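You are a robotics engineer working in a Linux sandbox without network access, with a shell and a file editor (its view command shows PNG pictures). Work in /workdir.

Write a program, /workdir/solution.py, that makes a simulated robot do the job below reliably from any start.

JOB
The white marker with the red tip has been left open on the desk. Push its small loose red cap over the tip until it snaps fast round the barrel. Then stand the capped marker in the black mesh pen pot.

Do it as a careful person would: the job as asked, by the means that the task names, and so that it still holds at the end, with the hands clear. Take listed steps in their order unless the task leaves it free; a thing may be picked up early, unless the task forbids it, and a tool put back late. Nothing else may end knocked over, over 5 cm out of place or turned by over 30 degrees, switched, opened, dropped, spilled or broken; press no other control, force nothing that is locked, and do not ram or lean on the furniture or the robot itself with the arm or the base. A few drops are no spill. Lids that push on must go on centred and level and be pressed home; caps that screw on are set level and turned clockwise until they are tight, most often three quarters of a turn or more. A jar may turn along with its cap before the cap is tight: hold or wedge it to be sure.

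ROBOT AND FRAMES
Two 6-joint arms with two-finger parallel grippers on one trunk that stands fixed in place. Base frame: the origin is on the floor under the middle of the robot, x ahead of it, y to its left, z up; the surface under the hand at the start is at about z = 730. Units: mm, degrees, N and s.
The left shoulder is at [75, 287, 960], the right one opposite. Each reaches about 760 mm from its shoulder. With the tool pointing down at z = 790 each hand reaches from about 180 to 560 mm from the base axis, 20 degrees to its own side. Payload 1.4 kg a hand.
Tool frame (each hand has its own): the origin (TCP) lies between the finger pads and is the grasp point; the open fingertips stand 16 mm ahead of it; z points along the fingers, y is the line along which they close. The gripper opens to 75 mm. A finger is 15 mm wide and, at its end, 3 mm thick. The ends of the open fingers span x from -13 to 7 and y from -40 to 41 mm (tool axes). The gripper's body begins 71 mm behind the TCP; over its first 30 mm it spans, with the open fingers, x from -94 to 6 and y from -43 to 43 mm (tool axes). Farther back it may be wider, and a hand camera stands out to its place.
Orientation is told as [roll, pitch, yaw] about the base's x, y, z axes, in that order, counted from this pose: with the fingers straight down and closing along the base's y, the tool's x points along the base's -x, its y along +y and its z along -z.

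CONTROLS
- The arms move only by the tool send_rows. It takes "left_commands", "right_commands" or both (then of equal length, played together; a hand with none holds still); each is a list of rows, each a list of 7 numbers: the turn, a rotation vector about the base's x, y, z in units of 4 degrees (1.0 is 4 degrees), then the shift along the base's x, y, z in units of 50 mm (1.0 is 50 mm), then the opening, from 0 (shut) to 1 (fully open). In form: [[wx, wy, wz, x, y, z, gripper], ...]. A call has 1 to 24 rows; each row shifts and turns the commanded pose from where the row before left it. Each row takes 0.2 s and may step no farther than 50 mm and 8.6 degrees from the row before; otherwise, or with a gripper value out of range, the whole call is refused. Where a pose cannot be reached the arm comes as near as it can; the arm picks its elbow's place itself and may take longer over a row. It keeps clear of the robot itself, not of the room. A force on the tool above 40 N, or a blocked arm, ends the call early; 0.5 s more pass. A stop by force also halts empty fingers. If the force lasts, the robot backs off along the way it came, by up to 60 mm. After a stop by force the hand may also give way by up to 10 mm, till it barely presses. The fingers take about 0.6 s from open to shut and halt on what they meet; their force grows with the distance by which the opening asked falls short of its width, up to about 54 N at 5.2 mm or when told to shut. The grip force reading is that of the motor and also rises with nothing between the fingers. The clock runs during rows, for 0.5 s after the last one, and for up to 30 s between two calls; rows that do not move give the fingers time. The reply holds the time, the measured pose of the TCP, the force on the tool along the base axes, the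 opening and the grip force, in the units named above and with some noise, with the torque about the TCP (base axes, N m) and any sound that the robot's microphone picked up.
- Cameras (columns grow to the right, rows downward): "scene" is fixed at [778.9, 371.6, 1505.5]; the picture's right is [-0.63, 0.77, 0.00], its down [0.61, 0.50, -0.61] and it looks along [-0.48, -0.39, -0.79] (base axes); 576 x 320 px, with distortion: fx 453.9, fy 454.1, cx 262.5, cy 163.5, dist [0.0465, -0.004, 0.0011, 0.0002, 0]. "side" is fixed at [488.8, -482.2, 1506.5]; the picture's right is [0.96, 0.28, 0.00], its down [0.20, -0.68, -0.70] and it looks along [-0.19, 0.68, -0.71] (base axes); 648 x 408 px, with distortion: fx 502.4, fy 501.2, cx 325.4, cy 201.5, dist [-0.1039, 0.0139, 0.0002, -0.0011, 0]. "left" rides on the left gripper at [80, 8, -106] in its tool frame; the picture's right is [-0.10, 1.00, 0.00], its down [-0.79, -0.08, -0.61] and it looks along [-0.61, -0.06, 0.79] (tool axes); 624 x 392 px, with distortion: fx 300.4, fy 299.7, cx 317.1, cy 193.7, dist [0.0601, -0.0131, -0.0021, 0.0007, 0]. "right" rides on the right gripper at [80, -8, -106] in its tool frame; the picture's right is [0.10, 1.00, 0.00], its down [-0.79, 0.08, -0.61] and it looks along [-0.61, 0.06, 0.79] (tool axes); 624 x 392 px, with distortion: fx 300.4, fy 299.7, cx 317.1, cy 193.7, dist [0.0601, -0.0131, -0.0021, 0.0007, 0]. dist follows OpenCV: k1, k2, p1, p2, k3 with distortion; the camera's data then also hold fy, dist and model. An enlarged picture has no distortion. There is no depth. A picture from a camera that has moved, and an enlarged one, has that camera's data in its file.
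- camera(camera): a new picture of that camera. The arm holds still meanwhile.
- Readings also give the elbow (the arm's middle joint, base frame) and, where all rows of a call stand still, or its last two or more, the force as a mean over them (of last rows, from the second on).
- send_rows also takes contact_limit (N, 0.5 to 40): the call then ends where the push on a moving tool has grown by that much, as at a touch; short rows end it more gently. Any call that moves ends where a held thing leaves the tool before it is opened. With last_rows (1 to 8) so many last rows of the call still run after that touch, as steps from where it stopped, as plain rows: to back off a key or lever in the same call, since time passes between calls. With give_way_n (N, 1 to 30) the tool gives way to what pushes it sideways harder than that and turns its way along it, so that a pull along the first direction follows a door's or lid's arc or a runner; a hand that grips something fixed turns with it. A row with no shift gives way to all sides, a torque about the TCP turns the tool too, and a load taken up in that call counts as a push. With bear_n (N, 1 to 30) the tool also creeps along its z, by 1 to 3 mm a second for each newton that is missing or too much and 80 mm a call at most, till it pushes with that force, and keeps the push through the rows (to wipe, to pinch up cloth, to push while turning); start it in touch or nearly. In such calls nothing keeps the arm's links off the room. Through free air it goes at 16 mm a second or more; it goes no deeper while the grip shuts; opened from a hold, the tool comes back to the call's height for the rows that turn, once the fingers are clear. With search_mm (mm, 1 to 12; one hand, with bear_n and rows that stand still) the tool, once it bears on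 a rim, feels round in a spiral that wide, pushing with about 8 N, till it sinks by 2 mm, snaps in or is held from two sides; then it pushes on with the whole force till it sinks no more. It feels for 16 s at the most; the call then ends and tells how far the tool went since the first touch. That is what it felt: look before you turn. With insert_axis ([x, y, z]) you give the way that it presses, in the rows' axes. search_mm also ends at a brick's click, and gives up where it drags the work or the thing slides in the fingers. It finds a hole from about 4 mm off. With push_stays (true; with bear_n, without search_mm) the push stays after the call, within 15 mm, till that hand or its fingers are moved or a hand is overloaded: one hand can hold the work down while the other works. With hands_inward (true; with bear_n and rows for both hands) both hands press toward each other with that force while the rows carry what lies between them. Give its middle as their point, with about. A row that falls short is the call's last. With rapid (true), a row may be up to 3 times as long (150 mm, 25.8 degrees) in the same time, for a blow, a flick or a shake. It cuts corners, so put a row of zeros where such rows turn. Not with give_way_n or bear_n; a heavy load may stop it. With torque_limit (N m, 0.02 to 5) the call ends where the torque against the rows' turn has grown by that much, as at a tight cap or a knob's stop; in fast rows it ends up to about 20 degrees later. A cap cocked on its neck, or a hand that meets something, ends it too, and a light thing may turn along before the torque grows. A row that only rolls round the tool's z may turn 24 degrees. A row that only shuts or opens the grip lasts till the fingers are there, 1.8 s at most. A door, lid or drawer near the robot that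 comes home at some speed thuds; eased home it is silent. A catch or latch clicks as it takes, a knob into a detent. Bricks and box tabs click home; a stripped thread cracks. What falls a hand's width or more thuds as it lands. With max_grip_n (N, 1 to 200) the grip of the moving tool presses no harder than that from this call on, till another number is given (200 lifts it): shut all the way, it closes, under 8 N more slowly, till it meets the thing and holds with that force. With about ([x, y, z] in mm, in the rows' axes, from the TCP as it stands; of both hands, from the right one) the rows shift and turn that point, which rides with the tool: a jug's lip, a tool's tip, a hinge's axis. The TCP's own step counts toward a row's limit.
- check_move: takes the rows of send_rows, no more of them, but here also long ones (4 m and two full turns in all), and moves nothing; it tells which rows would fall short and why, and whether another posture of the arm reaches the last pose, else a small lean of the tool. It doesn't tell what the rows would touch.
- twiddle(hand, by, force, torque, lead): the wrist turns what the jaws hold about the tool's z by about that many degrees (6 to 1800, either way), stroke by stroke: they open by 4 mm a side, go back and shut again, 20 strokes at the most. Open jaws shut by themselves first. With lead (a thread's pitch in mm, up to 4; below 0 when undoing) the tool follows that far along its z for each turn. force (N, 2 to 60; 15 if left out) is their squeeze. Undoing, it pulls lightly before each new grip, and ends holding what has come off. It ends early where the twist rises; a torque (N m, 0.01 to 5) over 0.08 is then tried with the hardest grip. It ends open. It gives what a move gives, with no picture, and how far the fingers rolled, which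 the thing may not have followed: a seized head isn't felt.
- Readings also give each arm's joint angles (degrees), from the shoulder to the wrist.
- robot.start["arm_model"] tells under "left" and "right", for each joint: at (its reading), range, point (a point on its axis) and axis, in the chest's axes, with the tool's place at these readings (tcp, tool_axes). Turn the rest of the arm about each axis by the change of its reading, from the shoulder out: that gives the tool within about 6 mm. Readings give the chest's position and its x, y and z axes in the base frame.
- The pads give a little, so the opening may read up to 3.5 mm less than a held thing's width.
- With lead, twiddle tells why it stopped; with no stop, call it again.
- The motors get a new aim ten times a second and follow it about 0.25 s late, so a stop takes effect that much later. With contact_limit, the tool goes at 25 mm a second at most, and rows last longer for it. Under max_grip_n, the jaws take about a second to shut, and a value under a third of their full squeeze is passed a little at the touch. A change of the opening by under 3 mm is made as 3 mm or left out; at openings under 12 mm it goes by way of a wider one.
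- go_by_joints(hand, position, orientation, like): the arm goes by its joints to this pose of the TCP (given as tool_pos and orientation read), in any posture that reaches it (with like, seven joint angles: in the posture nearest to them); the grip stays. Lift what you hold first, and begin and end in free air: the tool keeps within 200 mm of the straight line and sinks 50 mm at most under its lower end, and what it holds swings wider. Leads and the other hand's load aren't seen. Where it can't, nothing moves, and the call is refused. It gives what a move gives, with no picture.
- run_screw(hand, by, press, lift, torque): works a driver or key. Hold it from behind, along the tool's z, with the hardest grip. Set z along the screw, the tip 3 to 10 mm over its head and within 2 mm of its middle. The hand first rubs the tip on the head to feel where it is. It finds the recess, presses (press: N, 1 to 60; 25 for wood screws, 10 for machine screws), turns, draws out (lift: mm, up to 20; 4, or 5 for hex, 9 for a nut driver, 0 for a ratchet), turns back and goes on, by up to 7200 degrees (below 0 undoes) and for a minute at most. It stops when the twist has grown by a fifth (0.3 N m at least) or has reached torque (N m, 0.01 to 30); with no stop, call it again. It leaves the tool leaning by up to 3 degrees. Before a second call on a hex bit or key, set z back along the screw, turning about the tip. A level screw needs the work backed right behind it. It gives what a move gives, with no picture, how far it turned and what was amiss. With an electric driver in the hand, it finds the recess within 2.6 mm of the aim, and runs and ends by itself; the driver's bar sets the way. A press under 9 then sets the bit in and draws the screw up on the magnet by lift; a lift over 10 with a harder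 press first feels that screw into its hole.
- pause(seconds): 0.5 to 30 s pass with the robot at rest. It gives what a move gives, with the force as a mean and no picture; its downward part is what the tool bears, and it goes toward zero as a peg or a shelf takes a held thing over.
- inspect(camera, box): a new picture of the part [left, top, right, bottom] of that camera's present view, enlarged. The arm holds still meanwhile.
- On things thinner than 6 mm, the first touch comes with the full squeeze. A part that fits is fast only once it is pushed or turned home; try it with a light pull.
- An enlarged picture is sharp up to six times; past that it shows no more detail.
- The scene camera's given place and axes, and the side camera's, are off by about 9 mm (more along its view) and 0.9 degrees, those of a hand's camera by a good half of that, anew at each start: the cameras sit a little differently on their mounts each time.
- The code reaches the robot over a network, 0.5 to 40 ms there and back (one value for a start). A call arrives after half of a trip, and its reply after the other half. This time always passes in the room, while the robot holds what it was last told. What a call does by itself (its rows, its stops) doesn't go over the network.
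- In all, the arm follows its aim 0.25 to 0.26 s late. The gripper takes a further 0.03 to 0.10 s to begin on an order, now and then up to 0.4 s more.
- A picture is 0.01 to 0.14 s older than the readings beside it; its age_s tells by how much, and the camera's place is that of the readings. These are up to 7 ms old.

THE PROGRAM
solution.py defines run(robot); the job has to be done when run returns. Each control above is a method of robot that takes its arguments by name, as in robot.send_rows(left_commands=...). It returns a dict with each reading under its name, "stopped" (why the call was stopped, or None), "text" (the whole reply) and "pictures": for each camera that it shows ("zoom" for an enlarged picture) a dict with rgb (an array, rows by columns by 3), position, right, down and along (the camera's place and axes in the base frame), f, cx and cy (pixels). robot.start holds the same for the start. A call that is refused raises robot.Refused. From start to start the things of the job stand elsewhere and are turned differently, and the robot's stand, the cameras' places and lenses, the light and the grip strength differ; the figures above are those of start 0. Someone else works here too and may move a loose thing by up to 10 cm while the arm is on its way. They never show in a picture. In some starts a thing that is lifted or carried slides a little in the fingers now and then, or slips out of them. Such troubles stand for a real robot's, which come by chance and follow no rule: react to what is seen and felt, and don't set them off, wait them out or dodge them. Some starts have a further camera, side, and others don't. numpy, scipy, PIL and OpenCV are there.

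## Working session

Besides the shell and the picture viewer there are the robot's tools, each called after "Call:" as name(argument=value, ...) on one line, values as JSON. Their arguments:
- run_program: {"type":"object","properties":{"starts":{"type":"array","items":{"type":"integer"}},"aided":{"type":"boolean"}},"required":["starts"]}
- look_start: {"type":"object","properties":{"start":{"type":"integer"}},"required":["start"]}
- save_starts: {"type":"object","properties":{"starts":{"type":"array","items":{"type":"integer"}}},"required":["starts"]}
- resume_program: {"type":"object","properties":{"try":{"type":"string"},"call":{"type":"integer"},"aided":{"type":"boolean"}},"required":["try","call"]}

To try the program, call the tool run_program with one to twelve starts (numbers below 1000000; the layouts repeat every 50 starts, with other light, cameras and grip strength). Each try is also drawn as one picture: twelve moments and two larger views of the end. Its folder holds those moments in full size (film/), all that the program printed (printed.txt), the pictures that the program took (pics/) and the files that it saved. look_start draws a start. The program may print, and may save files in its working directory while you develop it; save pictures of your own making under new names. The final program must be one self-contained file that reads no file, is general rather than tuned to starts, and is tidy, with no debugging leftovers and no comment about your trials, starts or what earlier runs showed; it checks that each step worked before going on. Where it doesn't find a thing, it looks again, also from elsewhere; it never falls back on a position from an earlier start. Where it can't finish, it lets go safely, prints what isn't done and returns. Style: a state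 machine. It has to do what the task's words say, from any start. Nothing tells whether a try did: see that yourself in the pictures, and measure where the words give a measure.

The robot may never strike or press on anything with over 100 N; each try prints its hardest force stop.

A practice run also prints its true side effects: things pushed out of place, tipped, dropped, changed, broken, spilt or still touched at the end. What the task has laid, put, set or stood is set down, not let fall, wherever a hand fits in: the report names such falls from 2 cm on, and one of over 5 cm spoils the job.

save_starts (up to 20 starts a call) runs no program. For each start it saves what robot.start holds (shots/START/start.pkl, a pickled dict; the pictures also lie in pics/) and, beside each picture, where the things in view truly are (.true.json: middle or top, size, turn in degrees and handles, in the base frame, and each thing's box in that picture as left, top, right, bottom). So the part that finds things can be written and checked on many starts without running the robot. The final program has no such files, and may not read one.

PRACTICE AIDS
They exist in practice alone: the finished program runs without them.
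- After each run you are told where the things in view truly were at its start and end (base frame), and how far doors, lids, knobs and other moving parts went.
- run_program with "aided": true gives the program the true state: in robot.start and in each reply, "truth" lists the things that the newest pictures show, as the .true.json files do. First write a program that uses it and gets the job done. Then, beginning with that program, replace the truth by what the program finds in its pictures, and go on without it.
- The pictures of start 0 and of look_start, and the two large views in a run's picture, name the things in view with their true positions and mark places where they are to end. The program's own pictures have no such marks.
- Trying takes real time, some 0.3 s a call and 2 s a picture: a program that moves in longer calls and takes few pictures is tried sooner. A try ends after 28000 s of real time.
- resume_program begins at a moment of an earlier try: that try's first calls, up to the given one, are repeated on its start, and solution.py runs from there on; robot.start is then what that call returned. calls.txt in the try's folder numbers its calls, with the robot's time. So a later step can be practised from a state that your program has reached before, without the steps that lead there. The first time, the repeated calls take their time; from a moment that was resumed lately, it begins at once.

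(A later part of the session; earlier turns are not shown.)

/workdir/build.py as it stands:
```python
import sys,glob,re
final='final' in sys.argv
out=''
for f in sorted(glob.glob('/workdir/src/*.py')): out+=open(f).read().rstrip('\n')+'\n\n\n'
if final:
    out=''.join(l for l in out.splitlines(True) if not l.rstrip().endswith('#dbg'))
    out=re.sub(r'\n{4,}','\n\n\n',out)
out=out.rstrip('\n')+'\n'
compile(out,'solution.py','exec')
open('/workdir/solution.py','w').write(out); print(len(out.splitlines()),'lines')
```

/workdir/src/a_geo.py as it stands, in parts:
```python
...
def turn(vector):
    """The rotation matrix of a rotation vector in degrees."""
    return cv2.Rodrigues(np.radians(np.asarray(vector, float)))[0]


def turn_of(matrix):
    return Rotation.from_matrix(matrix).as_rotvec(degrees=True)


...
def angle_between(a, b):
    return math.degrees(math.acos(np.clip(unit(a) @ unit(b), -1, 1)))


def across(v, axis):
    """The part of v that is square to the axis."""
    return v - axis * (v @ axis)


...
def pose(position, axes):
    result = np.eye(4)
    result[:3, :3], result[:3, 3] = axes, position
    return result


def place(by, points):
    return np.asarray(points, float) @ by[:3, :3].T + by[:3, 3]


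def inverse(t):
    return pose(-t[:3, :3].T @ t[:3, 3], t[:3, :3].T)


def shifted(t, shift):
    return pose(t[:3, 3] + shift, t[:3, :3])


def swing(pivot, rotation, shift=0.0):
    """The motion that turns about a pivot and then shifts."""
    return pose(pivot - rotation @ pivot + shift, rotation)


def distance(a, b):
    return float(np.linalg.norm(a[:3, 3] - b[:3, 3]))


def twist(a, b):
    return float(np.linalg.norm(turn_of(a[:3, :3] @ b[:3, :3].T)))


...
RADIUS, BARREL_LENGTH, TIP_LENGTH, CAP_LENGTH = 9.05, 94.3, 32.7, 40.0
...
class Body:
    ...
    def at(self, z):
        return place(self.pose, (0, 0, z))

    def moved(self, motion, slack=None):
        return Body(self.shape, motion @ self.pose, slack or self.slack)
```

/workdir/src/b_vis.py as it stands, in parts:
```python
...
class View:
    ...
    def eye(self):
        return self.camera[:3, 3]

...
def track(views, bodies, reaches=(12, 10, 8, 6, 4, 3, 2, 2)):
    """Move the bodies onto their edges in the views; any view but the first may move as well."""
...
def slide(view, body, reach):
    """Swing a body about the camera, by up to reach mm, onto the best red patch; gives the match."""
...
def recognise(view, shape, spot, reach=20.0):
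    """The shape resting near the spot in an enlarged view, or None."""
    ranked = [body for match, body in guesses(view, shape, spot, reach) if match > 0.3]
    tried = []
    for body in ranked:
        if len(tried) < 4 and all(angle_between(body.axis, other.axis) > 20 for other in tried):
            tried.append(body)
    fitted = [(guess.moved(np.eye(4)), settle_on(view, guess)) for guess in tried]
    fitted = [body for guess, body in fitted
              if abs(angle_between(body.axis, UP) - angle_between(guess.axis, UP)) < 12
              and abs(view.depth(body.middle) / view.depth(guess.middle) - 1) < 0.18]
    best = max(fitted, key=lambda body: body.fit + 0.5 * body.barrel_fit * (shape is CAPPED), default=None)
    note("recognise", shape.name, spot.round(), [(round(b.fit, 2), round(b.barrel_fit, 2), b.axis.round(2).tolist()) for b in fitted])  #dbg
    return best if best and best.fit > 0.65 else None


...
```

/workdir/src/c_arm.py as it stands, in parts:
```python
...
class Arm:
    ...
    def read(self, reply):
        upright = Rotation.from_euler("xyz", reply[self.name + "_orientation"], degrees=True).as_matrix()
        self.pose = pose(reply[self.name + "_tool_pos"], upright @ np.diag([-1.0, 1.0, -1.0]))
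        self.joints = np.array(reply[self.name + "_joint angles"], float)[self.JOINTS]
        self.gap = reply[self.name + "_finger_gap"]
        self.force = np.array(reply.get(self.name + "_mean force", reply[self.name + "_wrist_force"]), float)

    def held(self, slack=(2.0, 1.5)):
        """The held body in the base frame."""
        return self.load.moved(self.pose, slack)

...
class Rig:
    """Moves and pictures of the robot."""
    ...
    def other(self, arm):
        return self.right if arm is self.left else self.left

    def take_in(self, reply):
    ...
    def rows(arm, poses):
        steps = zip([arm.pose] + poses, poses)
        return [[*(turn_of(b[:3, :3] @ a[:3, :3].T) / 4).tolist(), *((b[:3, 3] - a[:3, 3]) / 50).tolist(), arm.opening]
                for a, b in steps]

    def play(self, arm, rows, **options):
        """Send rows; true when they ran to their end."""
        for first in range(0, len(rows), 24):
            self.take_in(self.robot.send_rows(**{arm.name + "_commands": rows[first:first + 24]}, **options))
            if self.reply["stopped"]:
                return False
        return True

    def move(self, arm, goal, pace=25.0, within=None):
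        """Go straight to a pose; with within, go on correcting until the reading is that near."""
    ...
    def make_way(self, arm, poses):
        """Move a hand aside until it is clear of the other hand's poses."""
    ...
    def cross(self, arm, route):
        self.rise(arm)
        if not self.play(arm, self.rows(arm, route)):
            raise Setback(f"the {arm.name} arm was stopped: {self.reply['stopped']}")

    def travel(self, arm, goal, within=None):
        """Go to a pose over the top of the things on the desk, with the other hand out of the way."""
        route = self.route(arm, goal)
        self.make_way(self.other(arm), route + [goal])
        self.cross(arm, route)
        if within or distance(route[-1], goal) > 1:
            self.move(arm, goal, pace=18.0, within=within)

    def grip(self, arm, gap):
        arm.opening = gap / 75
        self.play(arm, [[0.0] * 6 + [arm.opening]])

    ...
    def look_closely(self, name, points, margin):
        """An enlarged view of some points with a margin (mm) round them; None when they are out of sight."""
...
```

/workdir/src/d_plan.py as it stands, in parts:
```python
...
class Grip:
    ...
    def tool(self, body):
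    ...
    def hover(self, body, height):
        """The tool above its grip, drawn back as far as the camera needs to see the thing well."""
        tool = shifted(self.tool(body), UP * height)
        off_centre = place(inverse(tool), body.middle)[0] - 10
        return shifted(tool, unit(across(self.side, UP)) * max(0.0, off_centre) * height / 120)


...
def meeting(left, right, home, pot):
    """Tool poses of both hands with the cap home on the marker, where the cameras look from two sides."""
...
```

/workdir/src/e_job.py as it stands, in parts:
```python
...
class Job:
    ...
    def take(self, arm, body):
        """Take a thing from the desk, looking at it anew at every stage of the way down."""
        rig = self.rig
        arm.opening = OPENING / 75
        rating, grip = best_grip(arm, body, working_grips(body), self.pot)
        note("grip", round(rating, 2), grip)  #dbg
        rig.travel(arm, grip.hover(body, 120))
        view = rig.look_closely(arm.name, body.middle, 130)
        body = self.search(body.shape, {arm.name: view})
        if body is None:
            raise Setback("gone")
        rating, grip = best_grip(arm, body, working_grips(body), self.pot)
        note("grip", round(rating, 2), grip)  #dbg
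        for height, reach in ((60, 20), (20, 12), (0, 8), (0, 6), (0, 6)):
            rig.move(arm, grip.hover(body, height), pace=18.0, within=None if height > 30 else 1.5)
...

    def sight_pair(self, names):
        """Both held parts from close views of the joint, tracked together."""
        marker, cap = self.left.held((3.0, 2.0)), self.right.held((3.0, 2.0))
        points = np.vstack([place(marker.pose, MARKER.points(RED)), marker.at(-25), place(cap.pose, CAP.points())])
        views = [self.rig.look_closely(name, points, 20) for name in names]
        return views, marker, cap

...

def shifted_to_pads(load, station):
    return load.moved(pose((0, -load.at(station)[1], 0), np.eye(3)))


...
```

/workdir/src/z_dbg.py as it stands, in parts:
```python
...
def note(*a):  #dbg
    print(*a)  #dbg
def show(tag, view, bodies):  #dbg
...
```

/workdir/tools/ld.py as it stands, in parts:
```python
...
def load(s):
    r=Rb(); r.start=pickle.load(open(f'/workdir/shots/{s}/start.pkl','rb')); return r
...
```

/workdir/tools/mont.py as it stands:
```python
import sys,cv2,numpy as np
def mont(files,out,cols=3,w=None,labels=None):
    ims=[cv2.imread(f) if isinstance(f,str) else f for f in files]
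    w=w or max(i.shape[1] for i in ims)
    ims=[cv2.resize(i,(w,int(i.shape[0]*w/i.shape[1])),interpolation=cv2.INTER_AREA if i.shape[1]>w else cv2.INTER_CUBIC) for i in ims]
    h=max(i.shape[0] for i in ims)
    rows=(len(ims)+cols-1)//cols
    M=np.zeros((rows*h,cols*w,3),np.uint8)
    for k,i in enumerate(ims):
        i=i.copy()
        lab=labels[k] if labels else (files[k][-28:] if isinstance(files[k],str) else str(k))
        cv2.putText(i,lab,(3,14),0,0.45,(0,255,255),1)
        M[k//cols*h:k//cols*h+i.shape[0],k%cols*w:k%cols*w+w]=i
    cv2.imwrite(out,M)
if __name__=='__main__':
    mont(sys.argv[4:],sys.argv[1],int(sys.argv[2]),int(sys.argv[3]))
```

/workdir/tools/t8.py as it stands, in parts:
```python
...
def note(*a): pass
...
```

View /workdir/viz/m.png

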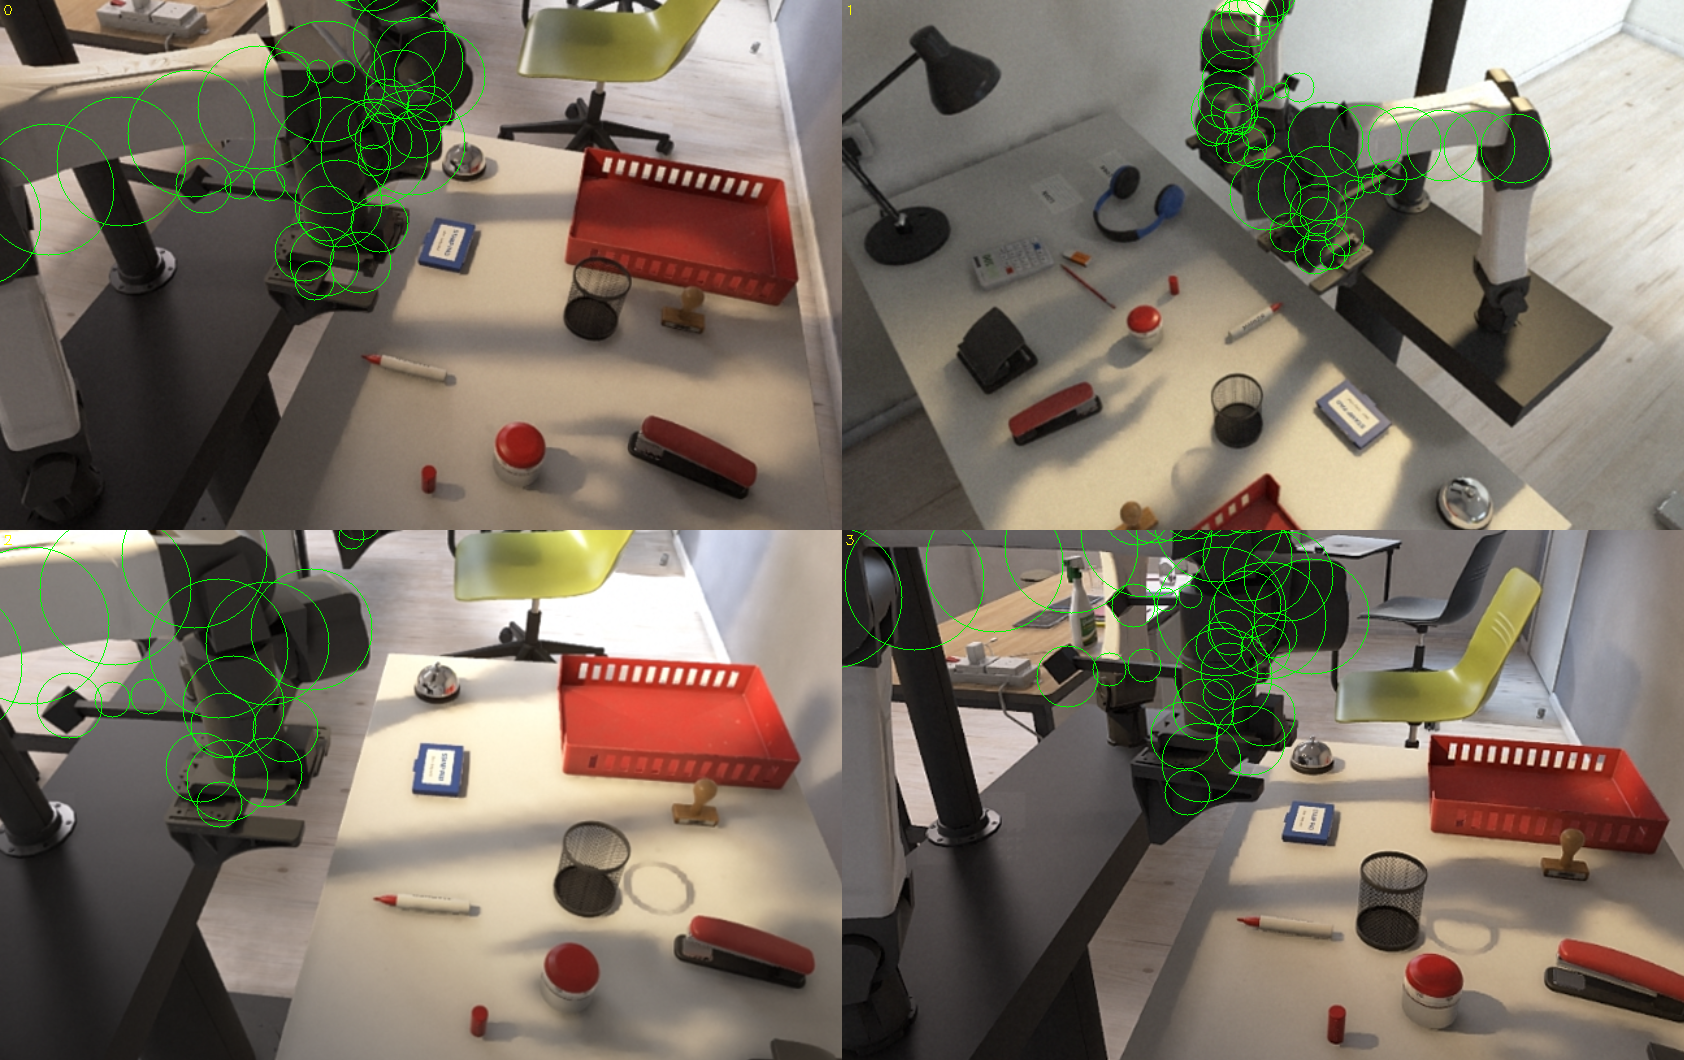

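```bash
cd /workdir && sed -i 's/\[(round(b.fit, 2), round(b.barrel_fit, 2), b.axis.round(2).tolist()) for b in fitted\]/[f"{b.fit:.2f}\/{b.barrel_fit:.2f}" for b in fitted], best and best.axis.round(2)/' src/b_vis.py && sed -i 's/    note("grip", round(rating, 2), grip)/    note("grip", round(rating, 2), grip.side.round(2), grip.lean)/' src/e_job.py && python3 build.py
```

```text
1055 lines
```

Call:
run_program(starts=[0], aided=true)

```text
start 0: the program crashed; ended at 31 s after 31 calls; force stops 0; side effects: work marker/cap is still touched; picture: runs/010_start0/film.png
truly, at the start (base frame, mm): marker middle [317.0, 29.0, 739.0], turned -90.0 degrees; pen pot middle [565.0, 198.0, 779.0], turned -112.0 degrees; marker cap middle [400.0, -132.0, 750.0], turned -90.0 degrees; ink pad lid middle [310.0, 290.0, 742.0], turned to -0.0 degrees (shut 0.0, open 170.0); ink pad middle [314.0, 290.0, 735.0], turned -90.0 degrees; dial middle [500.0, -70.0, 778.0], turned to 0.0 degrees (shut 0.0, open 355.0); kitchen timer middle [500.0, -70.0, 747.0], turned -90.0 degrees; headphones middle [350.0, -370.0, 767.0], turned -70.0 degrees; pencil middle [530.0, -250.0, 734.0], turned -80.0 degrees; eraser middle [510.0, -330.0, 736.0], turned -65.0 degrees
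truly, at the end (base frame, mm): marker middle [317.0, 29.0, 739.0], turned -90.0 degrees; pen pot middle [565.0, 198.0, 779.0], turned -112.0 degrees; marker cap middle [394.0, -134.0, 852.0], turned -90.0 degrees; dial middle [500.0, -70.0, 778.0], turned to 0.0 degrees (shut 0.0, open 355.0); kitchen timer middle [500.0, -70.0, 747.0], turned -90.0 degrees; pencil middle [530.0, -250.0, 734.0], turned -80.0 degrees; eraser middle [510.0, -330.0, 736.0], turned -65.0 degrees; headphones middle [350.0, -370.0, 767.0], turned -70.0 degrees; ink pad lid middle [310.0, 290.0, 742.0], turned to -0.0 degrees (shut 0.0, open 170.0); ink pad middle [314.0, 290.0, 735.0], turned -90.0 degrees; hole punch lever middle [730.0, -191.0, 788.0], turned to -0.0 degrees (shut 0.0, open 16.0); stapler arm middle [711.0, -10.0, 771.0], turned to -0.0 degrees (shut 0.0, open 9.0); stapler middle [710.0, -10.0, 746.0], turned -10.0 degrees; calculator middle [620.0, -400.0, 740.0], turned -98.0 degrees; hole punch middle [740.0, -190.0, 749.0], turned -85.0 degrees; loan card middle [450.0, -550.0, 730.0], turned -90.0 degrees
truly, parts that move: ink pad lid turns from 0 (shut) to 170 (open) degrees: -0 at the start, -0 to -0 on the way, -0 at the end; dial turns from 0 (shut) to 355 (open) degrees: 0 at the start, 0 to 0 on the way, 0 at the end; hole punch lever turns from 0 (shut) to 16 (open) degrees: -0 at the start, -0 to -0 on the way, -0 at the end; stapler arm turns from 0 (shut) to 9 (open) degrees: -0 at the start, -0 to -0 on the way, -0 at the end
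== survey
calib left [ 1.9  8.  -1.2] 0.88
calib right [-3.9  2.2 -1.9] 0.9
recognise marker [270.  27. 744.] ['0.99/0.78', '0.38/0.00', '0.32/0.00', '0.61/0.10'] [-1.    0.03  0.01]
recognise cap [ 398. -136.  744.] ['1.00/0.00', '0.39/0.00', '0.37/0.00', '0.11/0.00'] [ 0.02 -0.01  1.  ]
survey [315.  27. 739.] [ 397. -135.  744.] [558. 204. 729.]
== take_cap
grip 1.0 [-0.03 -1.    0.  ] 20
recognise cap [ 397. -126.  744.] ['0.96/0.00', '0.49/0.00', '0.51/0.00', '0.08/0.00'] [ 0.02 -0.02  1.  ]
grip 1.0 [ 0.17 -0.98  0.  ] 20
sight cap 1.0 0.0 moved [-0.6  1.6 -0.3] 0.2 in tool [19.7 -3.  86.6] [-0.339  0.002 -0.941]
miss 60 [10.5 -2.9 58.4] 0.3 F [-1.6 -1.9  0.8]
sight cap 1.0 0.0 moved [ 0.8 -0.1  0.5] 0.4 in tool [15.9 -2.8 45. ] [-0.334  0.006 -0.943]
miss 20 [ 6.9 -2.7 16.7] 0.6 F [-2.1 -2.  -0.5]
sight cap 0.87 0.0 moved [ 0.3 -1.8 -0.2] 0.2 in tool [11.  -1.2 27.3] [-0.339 -0.002 -0.941]
miss 0 [ 1.8 -1.2 -0.9] 0.3 F [1.1 0.9 1.2]
gap 17.3 54.3
sight cap 0.76 0.0 moved [ 0.1 -0.5  0.4] 0.5 in tool [11.3  0.  26.6] [-0.347  0.    -0.938]
== take_marker
grip 1.0 [-1.    0.03  0.01] 0
recognise marker [267.  20. 744.] ['0.96/0.57', '0.31/0.00', '0.33/0.00', '0.95/0.59'] [-1. -0.  0.]
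grip 1.0 [-1. -0.  0.] 0
sight marker 0.9 0.24 moved [-0.2  0.8  2.1] 0.3 in tool [10.3  3.9 74.7] [ 1.    -0.011 -0.014]
miss 60 [-5.8  4.  64.8] 1.1 F [0.3 0.3 2.3]
Traceback (most recent call last):
  File "solution.py", line 1036, in run
    state = state()
  File "solution.py", line 1002, in take_marker
    self.take(self.left, self.leads[MARKER])
    ~~~~~~~~~^^^^^^^^^^^^^^^^^^^^^^^^^^^^^^^
  File "solution.py", line 964, in take
    rig.move(arm, grip.hover(body, height), pace=18.0, within=None if height > 30 else 1.5)
    ~~~~~~~~^^^^^^^^^^^^^^^^^^^^^^^^^^^^^^^^^^^^^^^^^^^^^^^^^^^^^^^^^^^^^^^^^^^^^^^^^^^^^^^
  File "solution.py", line 728, in move
    raise Setback(f"the {arm.name} arm fell short of its aim")
<run_path>.Setback: the left arm fell short of its aim
```

```bash
cd /workdir && python3 - <<'EOF'
s=open('src/c_arm.py').read()
s=s.replace('''    def travel(self, arm, goal, within=None):
        """Go to a pose over the top of the things on the desk, with the other hand out of the way."""
        route = self.route(arm, goal)
        self.make_way(self.other(arm), route + [goal])''','''    def travel(self, arm, goal, then=(), within=None):
        """Go to a pose over the things on the desk, with the other hand clear of it and of later poses."""
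        route = self.route(arm, goal)
        self.make_way(self.other(arm), [*route, goal, *then])''')
open('src/c_arm.py','w').write(s)
s=open('src/e_job.py').read()
s=s.replace("rig.travel(arm, grip.hover(body, 120))","rig.travel(arm, grip.hover(body, 120), then=[grip.hover(body, 60), grip.tool(body)])")
open('src/e_job.py','w').write(s)
s=open('src/z_dbg.py').read()
s=s.replace('''    print(*a)  #dbg''','''    with open("log.txt", "a") as f: print(*a, file=f)  #dbg''')
s=s.replace('DBG = {','np.set_printoptions(suppress=True, linewidth=200, legacy="1.25")  #dbg\nDBG = {')
open('src/z_dbg.py','w').write(s)
EOF
python3 build.py
```

```text
1056 lines
```

Call:
run_program(starts=[0], aided=true)

```text
start 0: the program ran to its end; ended at 50 s after 43 calls; force stops 0; side effects: work marker is still touched; work marker/cap is still touched; picture: runs/011_start0/film.png
truly, at the start (base frame, mm): marker middle [317.0, 29.0, 739.0], turned -90.0 degrees; pen pot middle [565.0, 198.0, 779.0], turned -112.0 degrees; marker cap middle [400.0, -132.0, 750.0], turned -90.0 degrees; ink pad lid middle [310.0, 290.0, 742.0], turned to -0.0 degrees (shut 0.0, open 170.0); ink pad middle [314.0, 290.0, 735.0], turned -90.0 degrees; dial middle [500.0, -70.0, 778.0], turned to 0.0 degrees (shut 0.0, open 355.0); kitchen timer middle [500.0, -70.0, 747.0], turned -90.0 degrees; headphones middle [350.0, -370.0, 767.0], turned -70.0 degrees; pencil middle [530.0, -250.0, 734.0], turned -80.0 degrees; eraser middle [510.0, -330.0, 736.0], turned -65.0 degrees
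truly, at the end (base frame, mm): marker middle [374.0, 41.0, 860.0], turned -50.0 degrees; pen pot middle [565.0, 198.0, 779.0], turned -112.0 degrees; marker cap middle [342.0, -67.0, 927.0], turned 159.0 degrees; dial middle [500.0, -70.0, 778.0], turned to 0.0 degrees (shut 0.0, open 355.0); kitchen timer middle [500.0, -70.0, 747.0], turned -90.0 degrees; ink pad lid middle [310.0, 290.0, 742.0], turned to -0.0 degrees (shut 0.0, open 170.0); ink pad middle [314.0, 290.0, 735.0], turned -90.0 degrees; pencil middle [530.0, -250.0, 734.0], turned -80.0 degrees; headphones middle [350.0, -370.0, 767.0], turned -70.0 degrees; stapler arm middle [711.0, -10.0, 771.0], turned to -0.0 degrees (shut 0.0, open 9.0); eraser middle [510.0, -330.0, 736.0], turned -65.0 degrees; stapler middle [710.0, -10.0, 746.0], turned -10.0 degrees; rubber stamp middle [700.0, 230.0, 769.0], turned 0.0 degrees; hole punch lever middle [730.0, -191.0, 788.0], turned to -0.0 degrees (shut 0.0, open 16.0)
truly, parts that move: ink pad lid turns from 0 (shut) to 170 (open) degrees: -0 at the start, -0 to -0 on the way, -0 at the end; dial turns from 0 (shut) to 355 (open) degrees: 0 at the start, 0 to 0 on the way, 0 at the end; hole punch lever turns from 0 (shut) to 16 (open) degrees: -0 at the start, -0 to -0 on the way, -0 at the end; stapler arm turns from 0 (shut) to 9 (open) degrees: -0 at the start, -0 to -0 on the way, -0 at the end
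```

```bash
cd /workdir && d=$(ls -d runs/* | tail -1); sed -n '/take_marker/,$p' $d/log.txt; tail -3 $d/calls.txt; python3 tools/mont.py viz/m.png 3 560 $(ls $d/v*.jpg | tail -5) $d/film/11*
```

```text
== take_marker
grip 1.0 [-1.    0.03  0.01] 0
recognise marker [267.  20. 744.] ['0.95/0.81', '0.33/0.00', '0.40/0.00', '0.40/0.03'] [-1.   -0.01  0.01]
grip 1.0 [-1.   -0.01  0.01] 0
sight marker 0.92 0.43 moved [-0.4  0.9  1.5] 0.3 in tool [ 7.9  3.4 72.7] [ 1.    -0.003 -0.004]
miss 60 [-8.1  3.5 62.6] 0.3 F [-0.1  1.3  1.5]
sight marker 0.9 0.48 moved [0.8 2.4 0.5] 0.4 in tool [10.2  0.1 28.5] [ 1.    -0.006  0.002]
miss 20 [-5.8  0.3 18.3] 0.5 F [-0.8  0.7 -0.9]
sight marker 0.91 0.65 moved [ 0.3  0.3 -0.3] 0.9 in tool [16.4  0.2 11.2] [ 1.     0.006 -0.016]
miss 0 [0.3 0.1 1.3] 1.0 F [-1.9  1.2  1.1]
gap 17.2 54.0
sight marker 0.89 0.17 moved [-0.1  0.2  0.6] 0.2 in tool [16.6  0.3 10.5] [ 1.     0.007 -0.017]
== line_up
meeting 0.99 [365.0879864   11.97683801 880.        ] (array([-0.22, -0.84,  0.5 ]), array([24., 41., 83., 67., 60., 93.]), array([ 31.,  11., 143., -29.,  72.,  81.]), 50)
41 49.7 s send_rows
42 50.4 s send_rows
43 50.4 s inspect
```

View /workdir/viz/m.png

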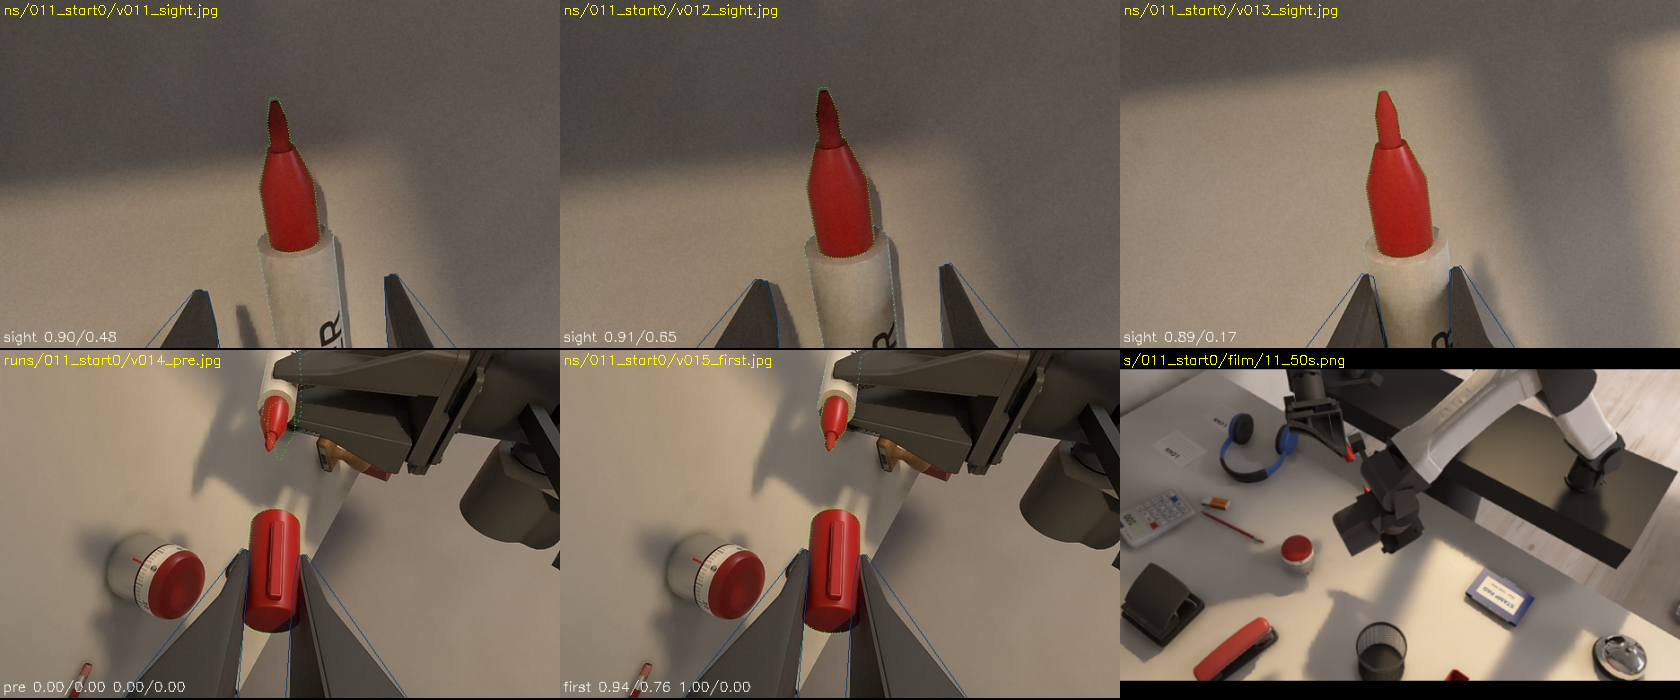

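```bash
cd /workdir && python3 - <<'EOF'
s=open('src/e_job.py').read()
old=s[s.index('    def sight_pair'):s.index('def shifted_to_pads')]
new='''    def sight_joint(self, marker, reach, both):
        """The marker and the cap as the right arm reckons, from one or both hand cameras."""
        rig, left, right = self.rig, self.left, self.right
        cap = right.held()
        marker = marker.moved(np.eye(4), (reach / 2, 3.0))
        views = [rig.look_closely("right", np.vstack([marker.at(-25), cap.at(CAP_LENGTH)]), reach + 15)]
        if reach > 10:
            slide(views[0], marker, reach)
        track(views, [marker, cap], WIDE)
        if both:
            own = left.held((3.0, 2.0))
            views.append(rig.look_closely("left", np.vstack([own.at(-15), own.at(55)]), 15))
            track(views[1:], [own], WIDE)
            left.load = own.moved(inverse(left.pose))
            views[1].camera, views[1].fingers = marker.pose @ inverse(own.pose) @ views[1].camera, views[1].fingers
            note("  single", place(inverse(marker.pose), cap.at(0)).round(1), round(angle_between(marker.axis, cap.axis), 1), round(marker.fit, 2), round(cap.fit, 2), "own", round(own.fit, 2), left.load.at(0).round(1))  #dbg
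            track(views, [marker, cap], WIDE)
        right.load = cap.moved(inverse(right.pose))
        for view in views: show("joint", view, [marker, cap])  #dbg
        note("joint", place(inverse(marker.pose), cap.at(0)).round(1), round(angle_between(marker.axis, cap.axis), 1), round(marker.fit, 2), round(cap.fit, 2), "load", right.load.at(0).round(1), right.load.axis.round(3))  #dbg
        return marker, cap

    def aim(self, marker, gap):
        """The right tool pose that puts the cap on the marker's axis, its mouth a gap from the shoulder."""
        cap = self.right.held()
        rotation = turn(np.degrees(np.cross(cap.axis, marker.axis)))
        return swing(cap.at(0), rotation, marker.at(gap) - cap.at(0)) @ self.right.pose

    def line_up(self):
        rig, left, right = self.rig, self.left, self.right
        tool_left, tool_right = meeting(left, right, self.home, self.pot)
        axis = (tool_left @ left.load.pose)[:3, 2]
        rig.travel(right, shifted(tool_right, axis * 110))
        rig.travel(left, tool_left, within=3)
        rig.move(right, shifted(tool_right, axis * 70), within=3)
        marker, cap = self.sight_joint(left.held(), 35, False)
        for gap in (44, 37, 26):
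            rig.move(right, self.aim(marker, gap), pace=6.0, within=1.0)
            note("aim", gap, round(distance(right.pose, self.aim(marker, gap)), 1), right.force, left.force)  #dbg
            marker, cap = self.sight_joint(marker, 6, True)
        l0 = left.pose
        goal = self.aim(marker, 20)
        for k in range(14):
            rig.play(right, rig.rows(right, [goal if k == 0 else shifted(right.pose, -marker.axis * 4)]) + [[0] * 6 + [right.opening]] * 3)
            note("push", k, place(inverse(marker.pose), right.held().at(0)).round(1), "left moved", (marker.pose[:3, :3].T @ (left.pose - l0)[:3, 3]).round(1), "F", (marker.pose[:3, :3].T @ right.force).round(1), (marker.pose[:3, :3].T @ left.force).round(1), right.gap, left.gap, [k for k in rig.reply if k not in rig.robot.start])
            if k in (3, 6, 9, 13):
                show("push", rig.look_closely("left", np.vstack([left.held().at(-15), left.held().at(55)]), 15), [left.held()])
        return None


WIDE = (24, 18, 12, 8, 6, 4, 3, 2, 2)


'''
s=s.replace(old,new)
open('src/e_job.py','w').write(s)
EOF
python3 build.py
```

```text
1086 lines
```

Call:
run_program(starts=[0], aided=true)

```text
start 0: the program ran to its end; ended at 83 s after 84 calls; force stops 0; side effects: work marker is still touched; work marker/cap is still touched; picture: runs/012_start0/film.png
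truly, at the start (base frame, mm): marker middle [317.0, 29.0, 739.0], turned -90.0 degrees; pen pot middle [565.0, 198.0, 779.0], turned -112.0 degrees; marker cap middle [400.0, -132.0, 750.0], turned -90.0 degrees; ink pad lid middle [310.0, 290.0, 742.0], turned to -0.0 degrees (shut 0.0, open 170.0); ink pad middle [314.0, 290.0, 735.0], turned -90.0 degrees; dial middle [500.0, -70.0, 778.0], turned to 0.0 degrees (shut 0.0, open 355.0); kitchen timer middle [500.0, -70.0, 747.0], turned -90.0 degrees; headphones middle [350.0, -370.0, 767.0], turned -70.0 degrees; pencil middle [530.0, -250.0, 734.0], turned -80.0 degrees; eraser middle [510.0, -330.0, 736.0], turned -65.0 degrees
truly, at the end (base frame, mm): marker middle [418.0, 19.0, 852.0], turned -86.0 degrees; pen pot middle [565.0, 198.0, 779.0], turned -112.0 degrees; marker cap middle [371.0, 16.0, 874.0], turned -65.0 degrees; dial middle [500.0, -70.0, 778.0], turned to 0.0 degrees (shut 0.0, open 355.0); kitchen timer middle [500.0, -70.0, 747.0], turned -90.0 degrees; ink pad lid middle [310.0, 290.0, 742.0], turned to -0.0 degrees (shut 0.0, open 170.0); ink pad middle [314.0, 290.0, 735.0], turned -90.0 degrees; stapler arm middle [711.0, -10.0, 771.0], turned to -0.0 degrees (shut 0.0, open 9.0); pencil middle [530.0, -250.0, 734.0], turned -80.0 degrees; stapler middle [710.0, -10.0, 746.0], turned -10.0 degrees; rubber stamp middle [700.0, 230.0, 769.0], turned 0.0 degrees; eraser middle [510.0, -330.0, 736.0], turned -65.0 degrees; hole punch lever middle [730.0, -191.0, 788.0], turned to -0.0 degrees (shut 0.0, open 16.0); headphones middle [350.0, -370.0, 767.0], turned -70.0 degrees; hole punch middle [740.0, -190.0, 749.0], turned -85.0 degrees
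truly, parts that move: ink pad lid turns from 0 (shut) to 170 (open) degrees: -0 at the start, -0 to -0 on the way, -0 at the end; dial turns from 0 (shut) to 355 (open) degrees: 0 at the start, 0 to 0 on the way, 0 at the end; hole punch lever turns from 0 (shut) to 16 (open) degrees: -0 at the start, -0 to -0 on the way, -0 at the end; stapler arm turns from 0 (shut) to 9 (open) degrees: -0 at the start, -0 to -0 on the way, -0 at the end
```

```bash
cd /workdir && d=$(ls -d runs/* | tail -1); sed -n '/line_up/,$p' $d/log.txt; tail -1 $d/calls.txt; python3 tools/mont.py viz/m.png 4 440 $(ls $d/v*.jpg | tail -11) $d/film/11*
```

```text
== line_up
meeting 1.0 [365.08923625  11.97938641 880.        ] (array([-0.87,  0.  ,  0.5 ]), array([21., 50., 77., 58., 38., 32.]), array([ 65.,  16., 128.,  -1., 121., -89.]), 49)
joint [-0.3  3.8 77. ] 1.5 1.0 1.0 load [ 8.7 -0.1 27.5] [-0.349  0.001 -0.937]
aim 44 0.9 [-0.9 -0.2  1.4] [-3.9  0.4  1.4]
  single [-0.8 -1.1 42.5] 0.5 1.0 1.0 own 0.92 [16.9  0.2  8.6]
joint [-1.7 -1.2 41.3] 1.7 0.94 0.74 load [ 8.8 -0.  27.6] [-0.37   0.001 -0.929]
aim 37 0.5 [ 0.4 -0.6 -0.3] [-4.4 -0.3  0.5]
  single [-0.5 -0.  36.1] 0.5 1.0 1.0 own 0.9 [16.9  0.2  8.7]
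joint [ 0.1 -0.  36.5] 0.5 0.93 0.61 load [ 8.8 -0.  27.7] [-0.375  0.003 -0.927]
aim 26 1.0 [-1.5 -3.3 -2.5] [-1.7  0.6  1.1]
  single [-2.   1.1 25.9] 0.4 1.0 1.0 own 0.7 [17.   0.2  8.5]
joint [-1.5  1.  26.1] 4.9 0.99 0.17 load [ 8.3  0.  27.6] [-0.34  -0.002 -0.941]
push 0 [-0.9  0.2 19.7] left moved [-0.  -0.  -0.1] F [ 2.5 -2.2  0.8] [-0.  -0.1  1.8] 17.0 17.2 ['left_mean force', 'right_mean force', "right joints allow a turn about the tool's z of"]
push 1 [-1.   0.7 17.3] left moved [-0.  -0.  -0.1] F [ 2.1 -2.   2.4] [-0.3  0.1  1.7] 17.0 17.2 ['left_mean force', 'right_mean force', "right joints allow a turn about the tool's z of"]
push 2 [-0.6  0.9 13.2] left moved [ 0.   0.  -0.2] F [ 1.1 -1.   1.9] [-0.1  0.3  1.6] 17.0 17.2 ['left_mean force', 'right_mean force', "right joints allow a turn about the tool's z of"]
push 3 [-1.   0.7  9.9] left moved [-0.1 -0.1 -0.3] F [ 0.9 -0.6  2.6] [-0.2  0.6  2. ] 17.0 17.2 ['left_mean force', 'right_mean force', "right joints allow a turn about the tool's z of"]
push 4 [-0.8  0.7  6. ] left moved [-0.  -0.  -0.4] F [ 1.3 -1.   2.7] [-0.2  0.2  2.1] 17.0 17.2 ['left_mean force', 'right_mean force', "right joints allow a turn about the tool's z of"]
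push 5 [-1.2  0.3  1.2] left moved [ 0.  -0.1 -0.6] F [ 1.9 -1.4  2.9] [-0.2  0.3  1.6] 17.0 17.2 ['left_mean force', 'right_mean force', "right joints allow a turn about the tool's z of"]
push 6 [-1.2  0.8 -1.6] left moved [ 0.5  0.2 -2.5] F [ 2.4 -2.7  3.7] [-0.4  0.3  1.7] 17.0 17.2 ['left_mean force', 'right_mean force', "right joints allow a turn about the tool's z of"]
push 7 [-1.5  1.7 -5. ] left moved [ 0.6  0.6 -4.9] F [ 2.5 -2.7  4.1] [-0.5 -0.1  1.4] 17.0 17.2 ['left_mean force', 'right_mean force', "right joints allow a turn about the tool's z of"]
push 8 [-1.5  2.3 -8. ] left moved [ 0.5  1.1 -7.3] F [ 2.2 -2.3  5.2] [-1.  -0.1  1. ] 17.0 17.2 ['left_mean force', 'right_mean force', "right joints allow a turn about the tool's z of"]
push 9 [ -2.2   2.6 -11.1] left moved [  0.    1.6 -10. ] F [ 2.5 -2.4  5.3] [-1.  -0.2  1.3] 17.0 17.2 ['left_mean force', 'right_mean force', "right joints allow a turn about the tool's z of"]
push 10 [ -3.1   3.3 -14.3] left moved [ -0.5   2.5 -12.7] F [ 2.8 -2.7  6.5] [-1.2 -0.2  0.7] 17.0 17.2 ['left_mean force', 'right_mean force', "right joints allow a turn about the tool's z of"]
push 11 [ -3.5   3.6 -17.3] left moved [ -0.8   2.7 -15.5] F [ 1.7 -2.   6.8] [-2.   0.1  1. ] 17.0 17.2 ['left_mean force', 'right_mean force', "right joints allow a turn about the tool's z of"]
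push 12 [ -4.3   3.5 -20.8] left moved [ -1.6   2.9 -18.1] F [ 1.7 -2.1  7.3] [-1.8 -0.2  0.5] 17.0 17.2 ['left_mean force', 'right_mean force', "right joints allow a turn about the tool's z of"]
push 13 [ -4.7   3.8 -23.7] left moved [ -2.    3.3 -21. ] F [ 2.2 -2.9  8.5] [-2.   0.1  0.1] 17.0 17.2 ['left_mean force', 'right_mean force', "right joints allow a turn about the tool's z of"]
84 83.2 s inspect
```

View /workdir/viz/m.png

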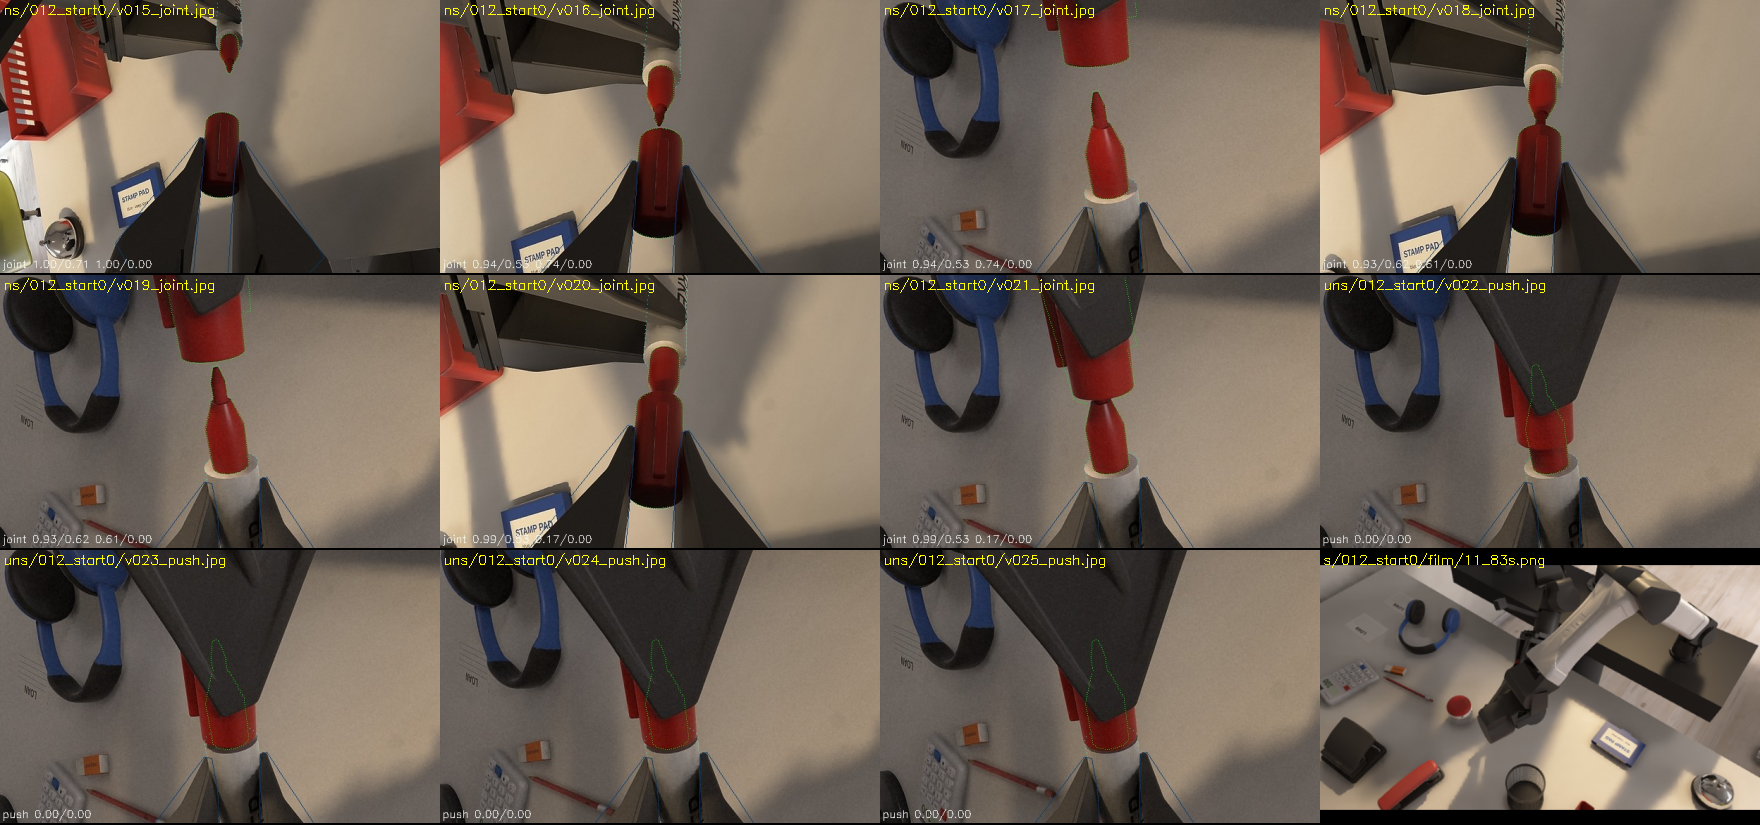

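```bash
cd /workdir && cat src/a_geo.py src/b_vis.py src/c_arm.py src/z_dbg.py > solution.py; cat >> solution.py <<'EOF'
def run(robot):
    st=pickle.load(open('/workdir/shots/0/start.pkl','rb'))
    now=robot.start; robot.start=st; rig=Rig(robot); rig.take_in(now); L,R=rig.left,rig.right
    L.opening=R.opening=0.0
    rig.take_in(robot.pause(seconds=0.6))
    axis=L.pose[:3,0].copy(); T0={a:a.pose.copy() for a in (L,R)}; C={a:a.pose.copy() for a in (L,R)}
    log=[]
    for k in range(26):
        rows={}
        for a in (L,R):
            d=(T0[a]-a.pose)[:3,3]; w=turn_of(T0[a][:3,:3]@a.pose[:3,:3].T)
            if a is R: d=across(d,axis)-axis*2.0
            C[a]=pose(C[a][:3,3]+d,turn(w)@C[a][:3,:3])
            rows[a.name+'_commands']=[[*(w/8).tolist(),*(d/100).tolist(),0]]*2+[[0]*7]*3
        r=robot.send_rows(**rows); rig.take_in(r)
        e=dict(k=k)
        for a in (L,R): e[a.name]=dict(C=C[a].copy(),T=a.pose.copy(),q=a.joints.copy(),F=a.force.copy(),M=np.array(r[a.name+'_torque']))
        log.append(e); pickle.dump(log,open('exp.pkl','wb'))
        note(k,'cmd',[((C[a]-T0[a])[:3,3]@axis).round(1) for a in (L,R)],'pos',[((a.pose-T0[a])[:3,3]@axis).round(1) for a in (L,R)],'lat',[np.linalg.norm(across((a.pose-T0[a])[:3,3],axis)).round(1) for a in (L,R)],'rot',[round(twist(a.pose,T0[a]),1) for a in (L,R)],'F',[(a.force@axis).round(1) for a in (L,R)],[np.linalg.norm(across(a.force,axis)).round(1) for a in (L,R)],[x for x in r if x not in st and 'mean' not in x and 'allow' not in x])
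        if r['stopped']: break
        if k%5==0: show('p',rig.look_closely('left',place(L.pose,[[5,0,10],[60,0,10]]),15),[])
EOF
```

```text
(no output)
```

Call:
resume_program(try="012_start0", call=73)

```text
start 0: the program ran to its end; ended at 113 s after 32 calls; force stops 0; side effects: work marker is still touched; work marker/cap is still touched; picture: runs/013_start0/film.png
truly, at the start (base frame, mm): marker middle [317.0, 29.0, 739.0], turned -90.0 degrees; pen pot middle [565.0, 198.0, 779.0], turned -112.0 degrees; marker cap middle [400.0, -132.0, 750.0], turned -90.0 degrees; ink pad lid middle [310.0, 290.0, 742.0], turned to -0.0 degrees (shut 0.0, open 170.0); ink pad middle [314.0, 290.0, 735.0], turned -90.0 degrees; dial middle [500.0, -70.0, 778.0], turned to 0.0 degrees (shut 0.0, open 355.0); kitchen timer middle [500.0, -70.0, 747.0], turned -90.0 degrees; headphones middle [350.0, -370.0, 767.0], turned -70.0 degrees; pencil middle [530.0, -250.0, 734.0], turned -80.0 degrees; eraser middle [510.0, -330.0, 736.0], turned -65.0 degrees
truly, at the end (base frame, mm): marker middle [411.0, 14.0, 849.0], turned -88.0 degrees; pen pot middle [565.0, 198.0, 779.0], turned -112.0 degrees; marker cap middle [364.0, 12.0, 872.0], turned -63.0 degrees; dial middle [500.0, -70.0, 778.0], turned to 0.0 degrees (shut 0.0, open 355.0); kitchen timer middle [500.0, -70.0, 747.0], turned -90.0 degrees; ink pad lid middle [310.0, 290.0, 742.0], turned to -0.0 degrees (shut 0.0, open 170.0); ink pad middle [314.0, 290.0, 735.0], turned -90.0 degrees; pencil middle [530.0, -250.0, 734.0], turned -80.0 degrees; stapler arm middle [711.0, -10.0, 771.0], turned to -0.0 degrees (shut 0.0, open 9.0); stapler middle [710.0, -10.0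, 746.0], turned -10.0 degrees; rubber stamp middle [700.0, 230.0, 769.0], turned 0.0 degrees; eraser middle [510.0, -330.0, 736.0], turned -65.0 degrees; hole punch lever middle [730.0, -191.0, 788.0], turned to -0.0 degrees (shut 0.0, open 16.0); headphones middle [350.0, -370.0, 767.0], turned -70.0 degrees; hole punch middle [740.0, -190.0, 749.0], turned -85.0 degrees
truly, parts that move: ink pad lid turns from 0 (shut) to 170 (open) degrees: -0 at the start, -0 to -0 on the way, -0 at the end; dial turns from 0 (shut) to 355 (open) degrees: 0 at the start, 0 to 0 on the way, 0 at the end; hole punch lever turns from 0 (shut) to 16 (open) degrees: -0 at the start, -0 to -0 on the way, -0 at the end; stapler arm turns from 0 (shut) to 9 (open) degrees: -0 at the start, -0 to -0 on the way, -0 at the end
```

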